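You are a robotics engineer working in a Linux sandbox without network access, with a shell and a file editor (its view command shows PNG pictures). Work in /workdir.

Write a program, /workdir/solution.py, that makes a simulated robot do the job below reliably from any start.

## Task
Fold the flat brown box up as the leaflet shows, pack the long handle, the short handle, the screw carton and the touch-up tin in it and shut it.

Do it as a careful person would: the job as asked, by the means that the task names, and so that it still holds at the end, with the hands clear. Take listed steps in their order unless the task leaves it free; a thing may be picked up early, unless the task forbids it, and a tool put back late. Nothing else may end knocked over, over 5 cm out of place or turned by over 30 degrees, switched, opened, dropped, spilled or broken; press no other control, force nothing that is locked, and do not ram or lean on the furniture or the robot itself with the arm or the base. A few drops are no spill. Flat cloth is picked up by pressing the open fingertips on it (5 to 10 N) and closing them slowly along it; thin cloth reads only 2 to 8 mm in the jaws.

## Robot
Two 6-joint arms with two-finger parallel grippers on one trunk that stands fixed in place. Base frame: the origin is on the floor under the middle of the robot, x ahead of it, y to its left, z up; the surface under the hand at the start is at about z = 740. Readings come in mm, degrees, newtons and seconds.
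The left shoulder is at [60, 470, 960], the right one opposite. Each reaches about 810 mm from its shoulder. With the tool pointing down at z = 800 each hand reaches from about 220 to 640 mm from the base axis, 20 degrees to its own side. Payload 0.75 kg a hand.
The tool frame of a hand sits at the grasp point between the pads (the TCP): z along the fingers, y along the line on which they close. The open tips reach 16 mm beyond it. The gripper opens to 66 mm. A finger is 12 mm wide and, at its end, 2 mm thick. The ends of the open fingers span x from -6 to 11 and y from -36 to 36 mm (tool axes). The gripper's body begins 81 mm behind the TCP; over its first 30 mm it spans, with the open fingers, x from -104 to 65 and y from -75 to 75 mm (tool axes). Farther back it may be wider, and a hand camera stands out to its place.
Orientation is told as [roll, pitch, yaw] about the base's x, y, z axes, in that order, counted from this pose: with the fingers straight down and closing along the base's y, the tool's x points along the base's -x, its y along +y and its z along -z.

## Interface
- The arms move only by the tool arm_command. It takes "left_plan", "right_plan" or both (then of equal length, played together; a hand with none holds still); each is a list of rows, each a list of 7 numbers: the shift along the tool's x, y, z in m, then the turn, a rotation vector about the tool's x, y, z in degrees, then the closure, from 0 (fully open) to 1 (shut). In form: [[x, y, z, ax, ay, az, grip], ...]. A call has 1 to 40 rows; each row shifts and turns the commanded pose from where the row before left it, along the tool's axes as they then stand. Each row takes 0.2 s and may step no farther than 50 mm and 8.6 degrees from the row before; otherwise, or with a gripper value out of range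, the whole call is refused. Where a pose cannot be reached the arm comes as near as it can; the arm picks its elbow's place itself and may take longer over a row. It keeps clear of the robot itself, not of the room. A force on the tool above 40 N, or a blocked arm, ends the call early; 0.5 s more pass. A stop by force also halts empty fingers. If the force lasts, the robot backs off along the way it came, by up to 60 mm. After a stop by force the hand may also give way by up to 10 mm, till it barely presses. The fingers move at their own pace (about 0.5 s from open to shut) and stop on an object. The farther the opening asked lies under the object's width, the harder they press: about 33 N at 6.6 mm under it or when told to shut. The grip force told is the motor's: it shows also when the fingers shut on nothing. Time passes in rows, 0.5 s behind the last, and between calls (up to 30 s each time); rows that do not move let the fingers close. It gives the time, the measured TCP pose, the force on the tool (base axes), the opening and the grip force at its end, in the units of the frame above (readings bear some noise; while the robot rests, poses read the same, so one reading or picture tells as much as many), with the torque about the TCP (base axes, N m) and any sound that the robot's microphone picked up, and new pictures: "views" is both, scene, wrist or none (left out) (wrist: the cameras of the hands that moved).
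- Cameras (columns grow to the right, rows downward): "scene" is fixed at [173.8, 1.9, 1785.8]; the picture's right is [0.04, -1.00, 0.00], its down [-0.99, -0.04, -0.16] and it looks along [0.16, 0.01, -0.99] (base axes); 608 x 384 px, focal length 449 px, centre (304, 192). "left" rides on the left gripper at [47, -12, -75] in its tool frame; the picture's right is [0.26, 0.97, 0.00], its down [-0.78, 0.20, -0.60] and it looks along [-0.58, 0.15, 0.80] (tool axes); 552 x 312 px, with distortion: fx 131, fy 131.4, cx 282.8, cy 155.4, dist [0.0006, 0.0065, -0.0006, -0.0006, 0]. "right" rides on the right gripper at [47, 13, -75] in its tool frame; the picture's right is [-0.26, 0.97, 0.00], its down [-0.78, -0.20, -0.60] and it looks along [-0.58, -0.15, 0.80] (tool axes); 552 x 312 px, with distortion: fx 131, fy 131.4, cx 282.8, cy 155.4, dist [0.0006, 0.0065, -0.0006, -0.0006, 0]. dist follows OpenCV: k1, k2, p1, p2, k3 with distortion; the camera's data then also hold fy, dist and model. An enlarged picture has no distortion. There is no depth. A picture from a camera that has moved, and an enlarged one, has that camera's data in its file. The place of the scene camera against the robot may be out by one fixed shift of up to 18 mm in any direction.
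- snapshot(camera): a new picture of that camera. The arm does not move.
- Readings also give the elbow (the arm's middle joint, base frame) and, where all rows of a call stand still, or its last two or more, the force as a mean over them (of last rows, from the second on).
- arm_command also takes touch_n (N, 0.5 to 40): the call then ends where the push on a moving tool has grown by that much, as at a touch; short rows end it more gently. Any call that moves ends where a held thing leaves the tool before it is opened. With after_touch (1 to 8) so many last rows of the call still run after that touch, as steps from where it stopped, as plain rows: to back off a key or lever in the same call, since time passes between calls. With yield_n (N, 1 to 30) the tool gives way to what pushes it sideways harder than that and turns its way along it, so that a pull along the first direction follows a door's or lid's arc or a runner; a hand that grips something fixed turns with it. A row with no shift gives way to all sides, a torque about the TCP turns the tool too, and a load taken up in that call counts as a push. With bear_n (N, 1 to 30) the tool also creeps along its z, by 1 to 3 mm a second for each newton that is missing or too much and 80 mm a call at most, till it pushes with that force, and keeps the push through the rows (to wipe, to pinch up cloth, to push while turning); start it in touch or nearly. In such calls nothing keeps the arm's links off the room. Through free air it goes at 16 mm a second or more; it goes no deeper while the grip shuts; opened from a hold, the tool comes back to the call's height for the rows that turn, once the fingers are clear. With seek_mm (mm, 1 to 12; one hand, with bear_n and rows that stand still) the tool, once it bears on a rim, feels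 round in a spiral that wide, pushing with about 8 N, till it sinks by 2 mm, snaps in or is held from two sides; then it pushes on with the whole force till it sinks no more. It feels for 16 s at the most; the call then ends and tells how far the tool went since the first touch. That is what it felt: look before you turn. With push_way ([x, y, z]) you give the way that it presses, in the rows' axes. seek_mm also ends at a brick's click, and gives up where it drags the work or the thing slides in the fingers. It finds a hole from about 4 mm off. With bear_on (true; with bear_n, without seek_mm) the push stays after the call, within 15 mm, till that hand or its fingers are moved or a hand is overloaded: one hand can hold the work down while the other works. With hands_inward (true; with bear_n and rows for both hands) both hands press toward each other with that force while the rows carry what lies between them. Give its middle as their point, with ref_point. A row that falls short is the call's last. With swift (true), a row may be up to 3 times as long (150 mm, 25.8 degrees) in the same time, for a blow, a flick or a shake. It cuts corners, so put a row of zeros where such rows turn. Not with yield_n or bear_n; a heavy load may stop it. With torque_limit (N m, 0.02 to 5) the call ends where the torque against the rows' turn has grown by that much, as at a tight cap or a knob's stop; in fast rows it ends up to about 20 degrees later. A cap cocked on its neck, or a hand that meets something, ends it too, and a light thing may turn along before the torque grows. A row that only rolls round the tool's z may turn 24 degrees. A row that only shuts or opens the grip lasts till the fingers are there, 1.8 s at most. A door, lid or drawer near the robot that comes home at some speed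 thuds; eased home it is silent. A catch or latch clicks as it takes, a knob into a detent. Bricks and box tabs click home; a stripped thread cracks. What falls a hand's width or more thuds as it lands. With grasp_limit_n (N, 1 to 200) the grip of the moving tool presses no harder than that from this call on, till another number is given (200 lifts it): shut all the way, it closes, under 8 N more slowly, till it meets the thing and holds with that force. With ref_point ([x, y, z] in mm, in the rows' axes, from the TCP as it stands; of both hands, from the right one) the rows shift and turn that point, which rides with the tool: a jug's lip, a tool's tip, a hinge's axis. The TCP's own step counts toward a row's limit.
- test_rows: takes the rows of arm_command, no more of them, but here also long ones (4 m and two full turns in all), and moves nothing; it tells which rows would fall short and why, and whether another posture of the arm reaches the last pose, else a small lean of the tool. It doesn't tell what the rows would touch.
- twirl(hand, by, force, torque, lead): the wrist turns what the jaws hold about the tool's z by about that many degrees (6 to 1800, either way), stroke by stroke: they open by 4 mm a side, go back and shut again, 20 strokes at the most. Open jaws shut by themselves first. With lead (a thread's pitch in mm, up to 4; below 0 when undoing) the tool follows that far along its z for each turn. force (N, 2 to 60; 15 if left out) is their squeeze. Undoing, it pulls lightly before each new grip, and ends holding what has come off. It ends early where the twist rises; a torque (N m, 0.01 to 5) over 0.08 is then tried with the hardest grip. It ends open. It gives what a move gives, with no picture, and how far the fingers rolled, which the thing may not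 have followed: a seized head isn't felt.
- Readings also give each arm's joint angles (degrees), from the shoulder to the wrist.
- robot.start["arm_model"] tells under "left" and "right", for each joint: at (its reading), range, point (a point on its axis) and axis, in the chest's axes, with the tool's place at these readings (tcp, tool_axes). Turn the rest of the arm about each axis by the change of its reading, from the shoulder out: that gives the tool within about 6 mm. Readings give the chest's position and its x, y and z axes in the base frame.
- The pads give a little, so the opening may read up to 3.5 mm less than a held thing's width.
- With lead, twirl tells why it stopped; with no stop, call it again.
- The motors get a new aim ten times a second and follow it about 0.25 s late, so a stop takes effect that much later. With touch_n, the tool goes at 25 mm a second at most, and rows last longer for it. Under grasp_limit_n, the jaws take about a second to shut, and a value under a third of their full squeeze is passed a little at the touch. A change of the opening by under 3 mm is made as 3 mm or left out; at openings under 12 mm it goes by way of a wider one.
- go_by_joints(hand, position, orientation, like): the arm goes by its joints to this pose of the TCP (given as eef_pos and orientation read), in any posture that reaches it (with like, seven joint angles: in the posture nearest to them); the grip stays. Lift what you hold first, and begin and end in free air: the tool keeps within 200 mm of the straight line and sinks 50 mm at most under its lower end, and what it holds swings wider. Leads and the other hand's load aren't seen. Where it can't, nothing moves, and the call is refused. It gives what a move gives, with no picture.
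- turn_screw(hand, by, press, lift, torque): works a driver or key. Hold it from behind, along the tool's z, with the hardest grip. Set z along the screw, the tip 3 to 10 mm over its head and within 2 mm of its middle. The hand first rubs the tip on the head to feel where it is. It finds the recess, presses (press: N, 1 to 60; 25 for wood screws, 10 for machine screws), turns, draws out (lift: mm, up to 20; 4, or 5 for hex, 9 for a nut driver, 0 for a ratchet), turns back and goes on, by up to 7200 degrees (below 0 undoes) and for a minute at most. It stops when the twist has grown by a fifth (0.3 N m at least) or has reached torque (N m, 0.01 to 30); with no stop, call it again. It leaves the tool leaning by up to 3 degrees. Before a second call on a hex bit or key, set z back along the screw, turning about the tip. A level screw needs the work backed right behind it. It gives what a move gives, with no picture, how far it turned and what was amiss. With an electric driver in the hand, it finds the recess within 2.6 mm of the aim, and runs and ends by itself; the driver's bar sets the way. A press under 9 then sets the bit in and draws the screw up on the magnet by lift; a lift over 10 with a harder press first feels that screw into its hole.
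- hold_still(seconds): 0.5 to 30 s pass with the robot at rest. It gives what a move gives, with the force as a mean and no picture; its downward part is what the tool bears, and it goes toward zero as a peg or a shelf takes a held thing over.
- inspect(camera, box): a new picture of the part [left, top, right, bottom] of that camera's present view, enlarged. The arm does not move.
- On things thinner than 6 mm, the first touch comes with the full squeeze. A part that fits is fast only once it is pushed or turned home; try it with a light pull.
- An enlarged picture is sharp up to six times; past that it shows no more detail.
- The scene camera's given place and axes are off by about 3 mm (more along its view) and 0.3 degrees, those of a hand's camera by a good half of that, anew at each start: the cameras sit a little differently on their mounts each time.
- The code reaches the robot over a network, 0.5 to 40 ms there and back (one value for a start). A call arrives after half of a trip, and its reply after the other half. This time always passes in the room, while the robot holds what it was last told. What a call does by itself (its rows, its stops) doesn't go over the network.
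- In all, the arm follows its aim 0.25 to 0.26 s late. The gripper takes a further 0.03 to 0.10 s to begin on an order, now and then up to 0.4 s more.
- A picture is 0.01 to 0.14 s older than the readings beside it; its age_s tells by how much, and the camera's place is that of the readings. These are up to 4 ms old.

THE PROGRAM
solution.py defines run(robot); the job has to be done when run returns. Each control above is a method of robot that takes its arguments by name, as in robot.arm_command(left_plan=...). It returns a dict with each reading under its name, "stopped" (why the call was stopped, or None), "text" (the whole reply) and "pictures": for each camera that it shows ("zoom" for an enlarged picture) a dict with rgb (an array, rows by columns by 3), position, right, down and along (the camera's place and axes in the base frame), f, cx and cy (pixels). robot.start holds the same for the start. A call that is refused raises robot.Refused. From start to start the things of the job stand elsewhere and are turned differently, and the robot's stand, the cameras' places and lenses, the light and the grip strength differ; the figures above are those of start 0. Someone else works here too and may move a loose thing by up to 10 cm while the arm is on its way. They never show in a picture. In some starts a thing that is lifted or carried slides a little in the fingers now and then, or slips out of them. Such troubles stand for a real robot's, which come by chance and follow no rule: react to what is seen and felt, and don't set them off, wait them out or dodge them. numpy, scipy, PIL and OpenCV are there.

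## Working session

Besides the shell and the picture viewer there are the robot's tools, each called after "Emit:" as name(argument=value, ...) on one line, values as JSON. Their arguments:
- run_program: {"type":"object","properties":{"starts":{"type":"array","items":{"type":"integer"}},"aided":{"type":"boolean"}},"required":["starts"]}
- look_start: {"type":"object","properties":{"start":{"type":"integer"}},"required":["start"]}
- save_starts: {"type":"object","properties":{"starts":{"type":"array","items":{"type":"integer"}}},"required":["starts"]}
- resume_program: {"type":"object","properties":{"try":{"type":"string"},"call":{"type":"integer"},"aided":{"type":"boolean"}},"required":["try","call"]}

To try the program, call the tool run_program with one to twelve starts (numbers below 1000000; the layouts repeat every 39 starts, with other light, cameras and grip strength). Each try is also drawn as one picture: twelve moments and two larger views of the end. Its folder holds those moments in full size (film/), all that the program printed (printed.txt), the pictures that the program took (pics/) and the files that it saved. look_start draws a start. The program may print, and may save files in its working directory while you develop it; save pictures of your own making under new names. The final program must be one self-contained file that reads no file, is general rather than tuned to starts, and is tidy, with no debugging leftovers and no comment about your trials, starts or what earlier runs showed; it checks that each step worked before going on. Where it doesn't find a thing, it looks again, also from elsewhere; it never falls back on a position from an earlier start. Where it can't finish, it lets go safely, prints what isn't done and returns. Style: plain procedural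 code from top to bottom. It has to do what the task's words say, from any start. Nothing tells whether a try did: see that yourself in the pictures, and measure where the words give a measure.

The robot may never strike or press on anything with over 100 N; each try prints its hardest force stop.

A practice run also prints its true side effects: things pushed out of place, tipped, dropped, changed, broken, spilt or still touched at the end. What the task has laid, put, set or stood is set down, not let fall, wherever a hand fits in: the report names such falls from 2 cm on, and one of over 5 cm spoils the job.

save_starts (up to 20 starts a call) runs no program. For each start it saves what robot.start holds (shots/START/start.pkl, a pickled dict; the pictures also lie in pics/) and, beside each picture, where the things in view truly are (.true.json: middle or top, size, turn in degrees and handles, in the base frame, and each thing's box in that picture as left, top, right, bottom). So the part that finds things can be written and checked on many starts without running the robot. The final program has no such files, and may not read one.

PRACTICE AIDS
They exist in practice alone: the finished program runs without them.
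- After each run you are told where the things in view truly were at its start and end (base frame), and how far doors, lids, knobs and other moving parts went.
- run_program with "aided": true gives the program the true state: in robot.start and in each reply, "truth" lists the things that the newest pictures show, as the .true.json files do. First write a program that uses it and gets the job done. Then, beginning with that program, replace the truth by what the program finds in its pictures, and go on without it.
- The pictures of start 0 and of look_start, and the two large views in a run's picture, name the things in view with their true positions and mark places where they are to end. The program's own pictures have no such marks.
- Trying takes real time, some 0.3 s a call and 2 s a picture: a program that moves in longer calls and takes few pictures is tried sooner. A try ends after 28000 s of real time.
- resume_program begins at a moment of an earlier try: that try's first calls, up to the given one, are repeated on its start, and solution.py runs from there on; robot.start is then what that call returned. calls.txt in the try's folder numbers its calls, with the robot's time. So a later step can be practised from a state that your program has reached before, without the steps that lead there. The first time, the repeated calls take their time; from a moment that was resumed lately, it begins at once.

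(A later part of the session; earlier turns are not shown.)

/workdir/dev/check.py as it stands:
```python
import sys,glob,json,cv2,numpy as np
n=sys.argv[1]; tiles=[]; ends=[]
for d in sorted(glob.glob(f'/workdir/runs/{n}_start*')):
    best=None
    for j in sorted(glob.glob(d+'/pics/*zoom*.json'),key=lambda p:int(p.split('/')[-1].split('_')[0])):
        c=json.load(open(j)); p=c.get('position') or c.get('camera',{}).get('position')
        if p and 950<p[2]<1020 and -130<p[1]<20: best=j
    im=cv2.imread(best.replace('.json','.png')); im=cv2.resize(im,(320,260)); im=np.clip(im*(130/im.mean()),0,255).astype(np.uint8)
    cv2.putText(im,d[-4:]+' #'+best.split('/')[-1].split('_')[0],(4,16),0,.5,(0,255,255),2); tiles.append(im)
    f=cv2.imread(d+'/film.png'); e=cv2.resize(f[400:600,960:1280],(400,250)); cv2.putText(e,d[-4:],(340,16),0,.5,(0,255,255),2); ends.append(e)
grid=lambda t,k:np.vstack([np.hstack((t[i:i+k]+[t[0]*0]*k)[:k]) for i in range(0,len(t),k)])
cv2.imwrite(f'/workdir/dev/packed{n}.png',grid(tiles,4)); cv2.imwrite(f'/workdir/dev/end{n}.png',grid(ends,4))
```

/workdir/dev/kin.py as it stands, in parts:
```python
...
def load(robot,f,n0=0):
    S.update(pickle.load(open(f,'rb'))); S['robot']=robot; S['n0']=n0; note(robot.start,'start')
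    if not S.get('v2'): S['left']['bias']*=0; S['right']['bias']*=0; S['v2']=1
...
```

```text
truly, parts that move: flat brown box front wall turns from 90 (shut) to 0 (open) degrees: -0 at the start, -0 to 90.6 on the way, 89.4 at the end; flat brown box wall top turns from 90 (shut) to 0 (open) degrees: -0 at the start, -0 to 96.6 on the way, 87 at the end; flat brown box right front ear turns from 90 (shut) to 0 (open) degrees: -0 at the start, -17.7 to 147.6 on the way, 89.6 at the end; flat brown box inner wall turns from 90 (shut) to 0 (open) degrees: -0 at the start, -0 to 110.1 on the way, 92.1 at the end; flat brown box right side turns from 90 (shut) to 0 (open) degrees: 0 at the start, 0 to 144.5 on the way, 89.6 at the end; flat brown box left front ear turns from 90 (shut) to 0 (open) degrees: -0 at the start, -27.7 to 157.5 on the way, 89.6 at the end; flat brown box left side turns from 90 (shut) to 0 (open) degrees: 0 at the start, 0 to 148.3 on the way, 91.6 at the end; flat brown box back wall turns from 90 (shut) to 0 (open) degrees: -0 at the start, -2.4 to 90.7 on the way, 88 at the end
The box is folded, packed and shut.

start 3056: the program ran to its end; ended at 1163 s after 470 calls; force stops 0; side effects: none; picture: runs/127_start3056/film.png
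truly, at the start (base frame, mm): flat brown box middle [427.0, 132.0, 741.0], turned 13.0 degrees; long handle middle [391.0, -121.0, 748.0], turned -158.0 degrees; flat brown box inside top [427.0, 134.0, 743.0], turned 13.0 degrees; short handle middle [552.0, -302.0, 748.0], turned 86.0 degrees; screw carton middle [518.0, -125.0, 750.0], turned 33.0 degrees; touch-up tin middle [609.0, -47.0, 751.0], turned -70.0 degrees; flat brown box inner wall middle [467.0, -33.0, 741.0], turned to -0.0 degrees (shut 90.0, open 0.0); flat brown box left front ear middle [332.0, -11.0, 741.0], turned to -0.0 degrees (shut 90.0, open 0.0); flat brown box wall top middle [461.0, -7.0, 741.0], turned to -0.0 degrees (shut 90.0, open 0.0); flat brown box left side middle [305.0, 103.0, 741.0], turned to 0.0 degrees (shut 90.0, open 0.0); flat brown box front wall middle [454.0, 20.0, 741.0], turned to -0.0 degrees (shut 90.0, open 0.0); flat brown box left back ear middle [279.0, 215.0, 741.0], turned to 0.0 degrees (shut 90.0, open 0.0); flat brown box back wall middle [401.0, 245.0, 741.0], turned to -0.0 degrees (shut 90.0, open 0.0); flat brown box right front ear middle [577.0, 47.0, 741.0], turned to -0.0 degrees (shut 90.0, open 0.0); flat brown box left lid wing middle [262.0, 329.0, 741.0], turned to 0.0 degrees (shut 90.0, open 0.0); flat brown box right side middle [550.0, 161.0, 741.0], turned to 0.0 degrees (shut 90.0, open 0.0)
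truly, at the end (base frame, mm): flat brown box middle [415.0, -66.0, 741.0], turned -1.0 degrees; flat brown box inside top [415.0, -64.0, 743.0], turned -1.0 degrees; flat brown box wall top middle [414.0, -154.0, 790.0], turned to 85.3 degrees (shut 90.0, open 0.0); flat brown box front wall middle [414.0, -157.0, 766.0], turned to 89.4 degrees (shut 90.0, open 0.0); flat brown box lid flap middle [414.0, -146.0, 770.0], turned to 87.7 degrees (shut 90.0, open 0.0); flat brown box inner wall middle [414.0, -150.0, 766.0], turned to 93.8 degrees (shut 90.0, open 0.0); flat brown box right front ear middle [486.0, -155.0, 766.0], turned to 89.6 degrees (shut 90.0, open 0.0); flat brown box lid middle [416.0, -59.0, 789.0], turned to 92.0 degrees (shut 90.0, open 0.0); flat brown box left lid wing middle [319.0, -60.0, 771.0], turned to 92.9 degrees (shut 90.0, open 0.0); flat brown box left side middle [315.0, -64.0, 766.0], turned to 91.5 degrees (shut 90.0, open 0.0); flat brown box right lid wing middle [510.0, -64.0, 771.0], turned to 98.0 degrees (shut 90.0, open 0.0); flat brown box right side middle [517.0, -67.0, 766.0], turned to 89.6 degrees (shut 90.0, open 0.0); flat brown box back wall middle [417.0, 27.0, 766.0], turned to 88.0 degrees (shut 90.0, open 0.0); flat brown box left back ear middle [343.0, 21.0, 765.0], turned to 96.1 degrees (shut 90.0, open 0.0); flat brown box right back ear middle [492.0, 19.0, 766.0], turned to 94.5 degrees (shut 90.0, open 0.0); leaflet middle [778.0, 153.0, 873.0], turned -85.0 degrees
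truly, parts that move: flat brown box inner wall turns from 90 (shut) to 0 (open) degrees: -0 at the start, -0 to 110 on the way, 93.8 at the end; flat brown box left front ear turns from 90 (shut) to 0 (open) degrees: -0 at the start, -25.6 to 158.4 on the way, 89.6 at the end; flat brown box wall top turns from 90 (shut) to 0 (open) degrees: -0 at the start, -0 to 98.5 on the way, 85.3 at the end; flat brown box left side turns from 90 (shut) to 0 (open) degrees: 0 at the start, 0 to 147.6 on the way, 91.5 at the end; flat brown box front wall turns from 90 (shut) to 0 (open) degrees: -0 at the start, -0 to 90.6 on the way, 89.4 at the end; flat brown box left back ear turns from 90 (shut) to 0 (open) degrees: 0 at the start, -25.9 to 172 on the way, 96.1 at the end; flat brown box back wall turns from 90 (shut) to 0 (open) degrees: -0 at the start, -9.1 to 90.7 on the way, 88 at the end; flat brown box right front ear turns from 90 (shut) to 0 (open) degrees: -0 at the start, -46 to 154.9 on the way, 89.6 at the end
Moving the long handle: the jaws did not close on the long handle
The box is folded, packed and shut.
```

```bash
cd /workdir && cmp solution.py fallback_126.py && echo same && python3 dev/check.py 127 && ls dev/packed127.png dev/end127.png && for d in runs/127_start*; do echo "== $d"; cat $d/printed.txt; done; ls runs/127_start3052
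```

```text
same
dev/end127.png
dev/packed127.png
== runs/127_start3045
The box is folded, packed and shut.
== runs/127_start3046
The box is folded, packed and shut.
== runs/127_start3047
The box is folded, packed and shut.
== runs/127_start3048
The box is folded, packed and shut.
== runs/127_start3049
The box is folded, packed and shut.
== runs/127_start3050
The box is folded, packed and shut.
== runs/127_start3051
Moving the short handle: the jaws did not close on the short handle
The box is folded, packed and shut.
== runs/127_start3052
Moving the long handle: stopped in row 3 (right hand): the held thing left the tool; the commanded pose is now the measured one
The box is folded, packed and shut.
== runs/127_start3053
The box is folded, packed and shut.
== runs/127_start3054
The box is folded, packed and shut.
== runs/127_start3055
The box is folded, packed and shut.
== runs/127_start3056
Moving the long handle: the jaws did not close on the long handle
The box is folded, packed and shut.
calls.txt
film
film.png
pics
printed.txt
solution.py
```

View /workdir/dev/packed127.png

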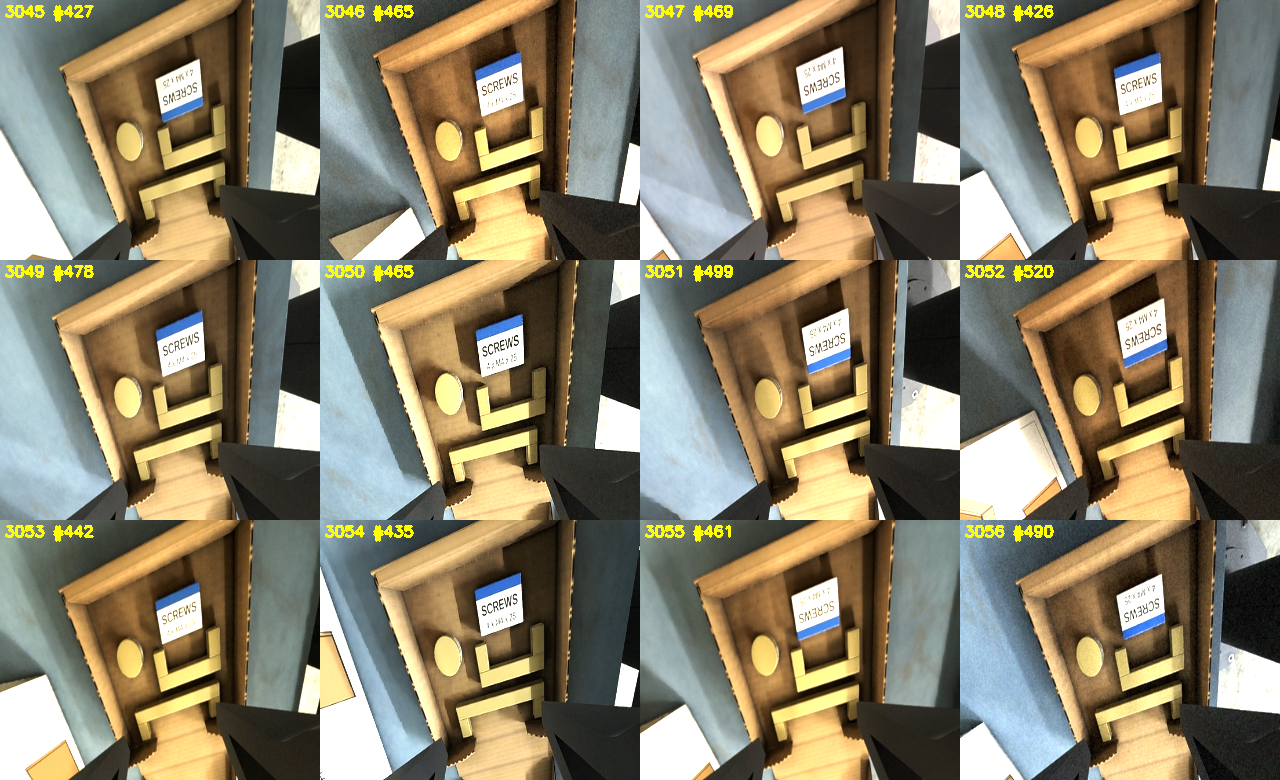

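View /workdir/dev/end127.png

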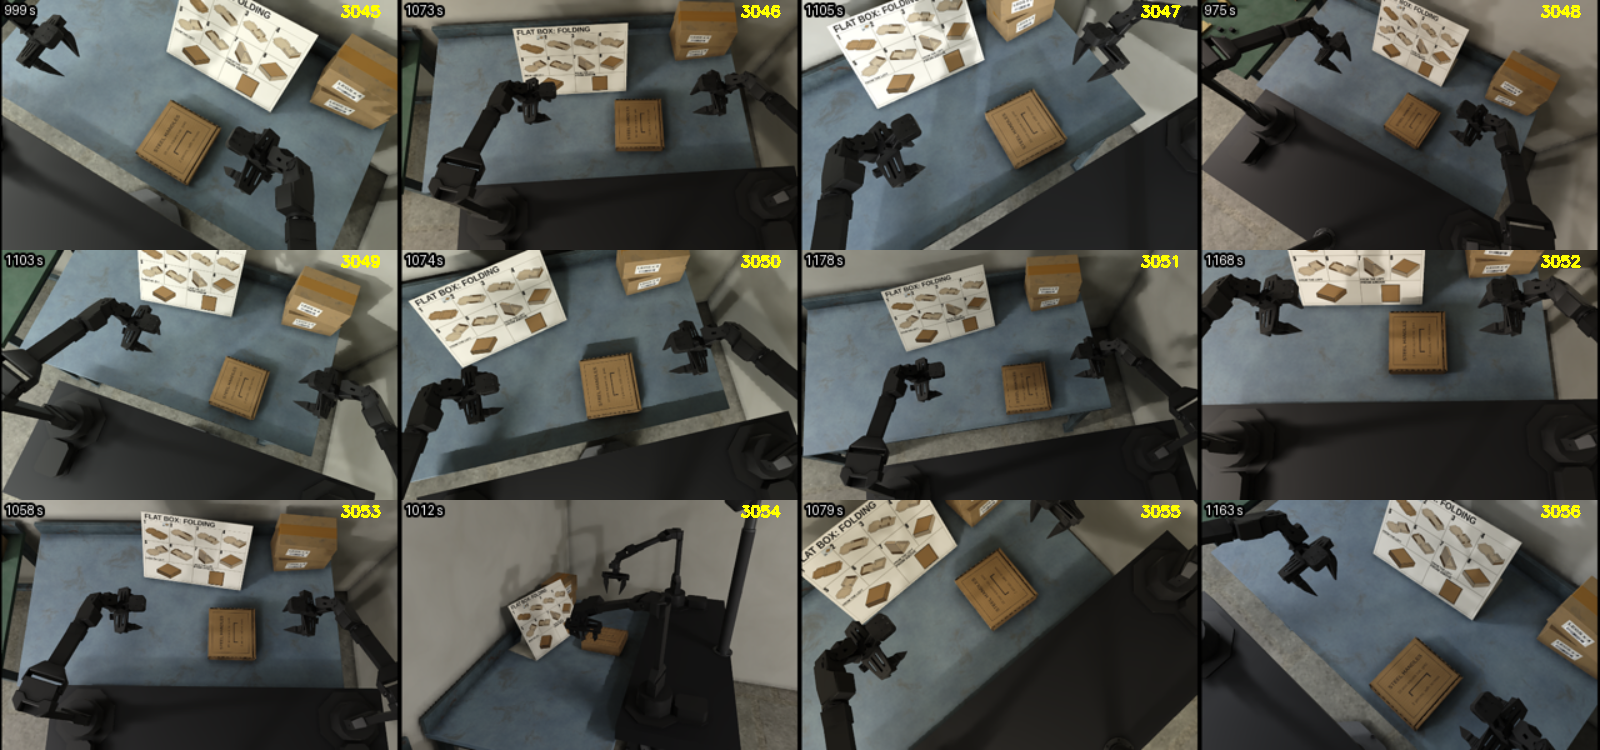

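```bash
cd /workdir && grep -n -B8 -A4 "left the tool" runs/127_start3052/calls.txt | cut -c1-260; head -3 runs/127_start3052/calls.txt | cut -c1-260
```

```text
1 2.6 s go_by_joints
2 4.7 s go_by_joints
3 6.0 s arm_command
```

View /workdir/runs/127_start3054/film.png

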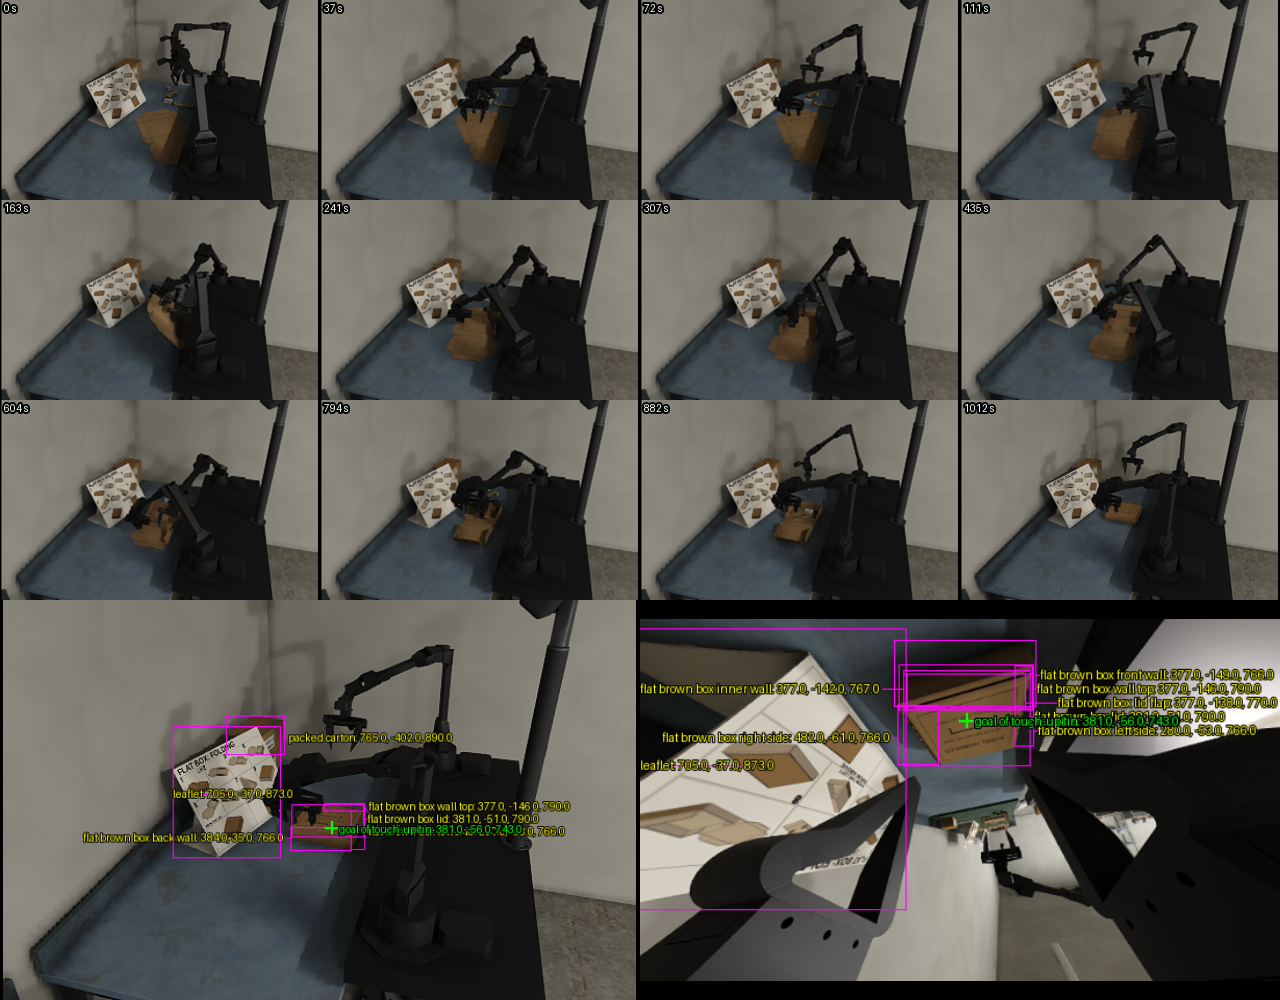

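```bash
cd /workdir && grep -v -E "s (arm_command|go_by_joints|inspect|snapshot|test_rows|hold_still)$" runs/127_start3052/calls.txt | cut -c1-240 | head -40; echo; ls runs/127_start3052/pics | head -20; ls runs/127_start3052/pics | wc -l; cat dev/leaf.py | head -30
```

```text
000_left.json
000_left.png
000_right.json
000_right.png
000_scene.json
000_scene.png
005_zoom.json
005_zoom.png
007_zoom.json
007_zoom.png
008_left.json
008_left.png
010_left.json
010_left.png
011_left.json
011_left.png
013_left.json
013_left.png
014_left.json
014_left.png
376
import sys,json; sys.path.insert(0,'dev')
from kin import *
xs=np.arange(860,380,-2.);ys=np.arange(700,-500,-2.);Y,X=np.meshgrid(ys,xs);P=np.stack([X,Y,X*0+740],-1).reshape(-1,3)
for i in range(39):
    pic=pickle.load(open(f'shots/{i}/start.pkl','rb'))['pictures']['scene']; R,p=campose(pic)
    q=project(pic,(P-p)@R).reshape(X.shape+(2,)).astype(np.float32)
    im=cv2.remap(cv2.GaussianBlur(pic['rgb'],(0,0),.7),q[...,0],q[...,1],cv2.INTER_LINEAR).astype(float)
    w=im.min(2); m=(w>.72*np.percentile(w,98)).astype(np.uint8); m=cv2.morphologyEx(m,cv2.MORPH_CLOSE,np.ones((5,5)))
    n,lab,st,_=cv2.connectedComponentsWithStats(m); k=[j for j in range(1,n) if st[j,4]>600]; m=np.isin(lab,k)
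    pts=np.stack([X[m],Y[m]],1); best=max((((d:=pts@cs(a))<d.min()+8).sum(),a,d.min()) for a in np.arange(-30,30,.5))
    a=best[1]; d=pts@cs(a); e=pts[d<best[2]+12]; e0,e1=e[e[:,1].argmin()],e[e[:,1].argmax()]
    print(i,fmt(e0,0),fmt(e1,0),end=' | ' if i%4<3 else '\n')
```

Emit:
save_starts(starts=[3045,3046,3047,3048,3049,3050,3051,3052,3053,3054,3055,3056])

```text
shots/3045: start.pkl, pics/000_scene.true.json, pics/000_right.true.json, pics/000_left.true.json
shots/3046: start.pkl, pics/000_scene.true.json, pics/000_right.true.json, pics/000_left.true.json
shots/3047: start.pkl, pics/000_scene.true.json, pics/000_right.true.json, pics/000_left.true.json
shots/3048: start.pkl, pics/000_scene.true.json, pics/000_right.true.json, pics/000_left.true.json
shots/3049: start.pkl, pics/000_scene.true.json, pics/000_right.true.json, pics/000_left.true.json
shots/3050: start.pkl, pics/000_scene.true.json, pics/000_right.true.json, pics/000_left.true.json
shots/3051: start.pkl, pics/000_scene.true.json, pics/000_right.true.json, pics/000_left.true.json
shots/3052: start.pkl, pics/000_scene.true.json, pics/000_right.true.json, pics/000_left.true.json
shots/3053: start.pkl, pics/000_scene.true.json, pics/000_right.true.json, pics/000_left.true.json
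shots/3054: start.pkl, pics/000_scene.true.json, pics/000_right.true.json, pics/000_left.true.json
shots/3055: start.pkl, pics/000_scene.true.json, pics/000_right.true.json, pics/000_left.true.json
shots/3056: start.pkl, pics/000_scene.true.json, pics/000_right.true.json, pics/000_left.true.json
```

```bash
cd /workdir && python3 - <<'E'
import json,glob
end={3045:(741,-51,-92),3046:(652,184,-90),3048:(738,118,-92),3049:(766,284,-83),3051:(801,247,-81),3052:(632,128,-90),3054:(705,-37,-106),3055:(706,142,-88),3056:(778,153,-85)}
for s in range(3045,3057):
    found=None
    for f in glob.glob(f'shots/{s}/pics/*.true.json'):
        t=json.load(open(f))
        items=t if isinstance(t,list) else t.get('things',t)
        if isinstance(items,dict): items=[dict(name=k,**v) if isinstance(v,dict) else {'name':k} for k,v in items.items()]
        for it in items:
            if it.get('name')=='leaflet': found={k:v for k,v in it.items() if k not in('box','size','name')}
    print(s,found,end.get(s))
E
python3 - <<'E'
import re
L=[l.split() for l in open('/workdir/runs/127_start3052/calls.txt')]
print(len(L), set(l[3] for l in L))
E
grep -n "left the tool\|Moving the" solution.py
```

```text
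3045 None (741, -51, -92)
3046 None (652, 184, -90)
3047 None None
3048 None (738, 118, -92)
3049 None (766, 284, -83)
3050 None None
3051 None (801, 247, -81)
3052 None (632, 128, -90)
3053 None None
3054 None (705, -37, -106)
3055 {'centre': [706.0, 142.0, 873.0], 'yaw': -88.0, 'tilt': 0, 'foot_top_z': [740.0, 1005.0]} (706, 142, -88)
3056 None (778, 153, -85)
500 {'go_by_joints', 'inspect', 'arm_command', 'test_rows'}
1245:        print(f'Moving the {name}: {trouble}')
```

View /workdir/runs/127_start3052/film.png

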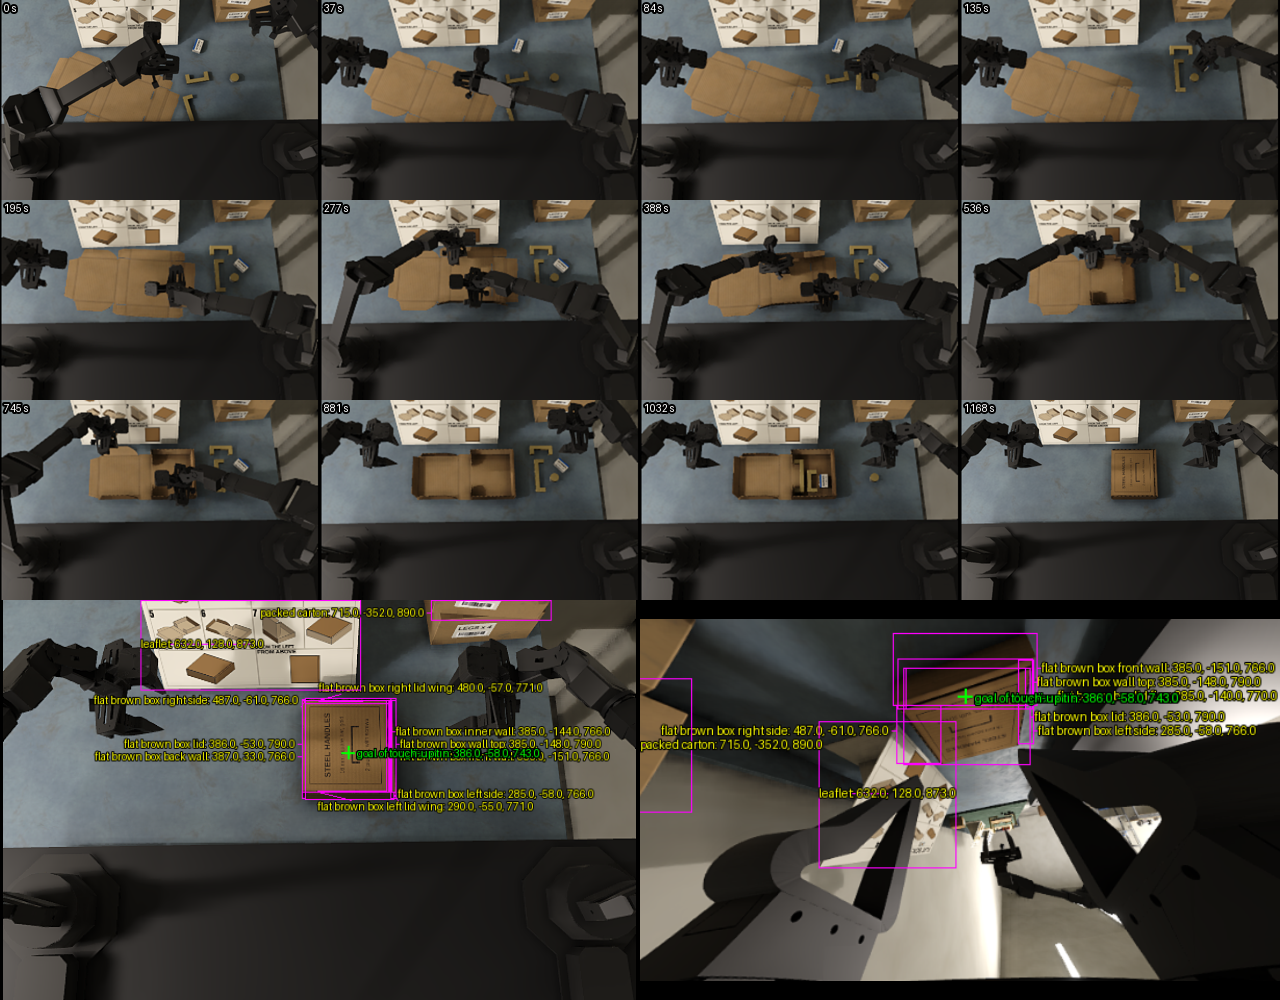

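```bash
cd /workdir && ls runs/127_start3052/film && python3 - <<'E'
import cv2,glob,numpy as np
for d in sorted(glob.glob('runs/127_start*')):
    fs=sorted(glob.glob(d+'/film/*.png'))
    a=cv2.imread(fs[0]); b=cv2.imread([f for f in fs if cv2.imread(f).shape==a.shape][-1])
    w=a.min(2); m=(w>.75*np.percentile(w,99)).astype(np.uint8); m=cv2.morphologyEx(m,cv2.MORPH_CLOSE,np.ones((15,15)))
    n,lab,st,_=cv2.connectedComponentsWithStats(m); k=1+st[1:,4].argmax(); m=(lab==k).astype(np.uint8)
    ga,gb=[cv2.cvtColor(x,cv2.COLOR_BGR2GRAY) for x in(a,b)]
    p=cv2.goodFeaturesToTrack(ga,150,.03,5,mask=cv2.erode(m,np.ones((7,7))))
    q,ok,err=cv2.calcOpticalFlowPyrLK(ga,gb,p,None,winSize=(21,21),maxLevel=3)
    s=np.linalg.norm((q-p)[ok[:,0]==1,0],axis=1)
    print(d[-4:],a.shape,'leaflet px width',st[k,2],'median shift px %.2f  p75 %.2f'%(np.median(s),np.percentile(s,75)))
E
```

```text
00_0s.png
01_37s.png
02_84s.png
03_135s.png
04_195s.png
05_277s.png
06_388s.png
07_536s.png
08_745s.png
09_881s.png
10_1032s.png
11_1168s.png
3045 (400, 640, 3) leaflet px width 243 median shift px 0.09  p75 0.24
3046 (400, 640, 3) leaflet px width 184 median shift px 0.34  p75 0.41
3047 (400, 640, 3) leaflet px width 295 median shift px 0.02  p75 0.04
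3048 (400, 640, 3) leaflet px width 155 median shift px 0.08  p75 0.15
3049 (400, 640, 3) leaflet px width 174 median shift px 0.02  p75 0.08
3050 (400, 640, 3) leaflet px width 252 median shift px 0.02  p75 0.09
3051 (400, 640, 3) leaflet px width 181 median shift px 0.01  p75 0.05
3052 (400, 640, 3) leaflet px width 222 median shift px 6.24  p75 6.99
3053 (400, 640, 3) leaflet px width 180 median shift px 0.05  p75 0.10
3054 (400, 640, 3) leaflet px width 293 median shift px 0.13  p75 0.27
3055 (400, 640, 3) leaflet px width 252 median shift px 0.03  p75 0.12
3056 (400, 640, 3) leaflet px width 238 median shift px 0.04  p75 0.10
```

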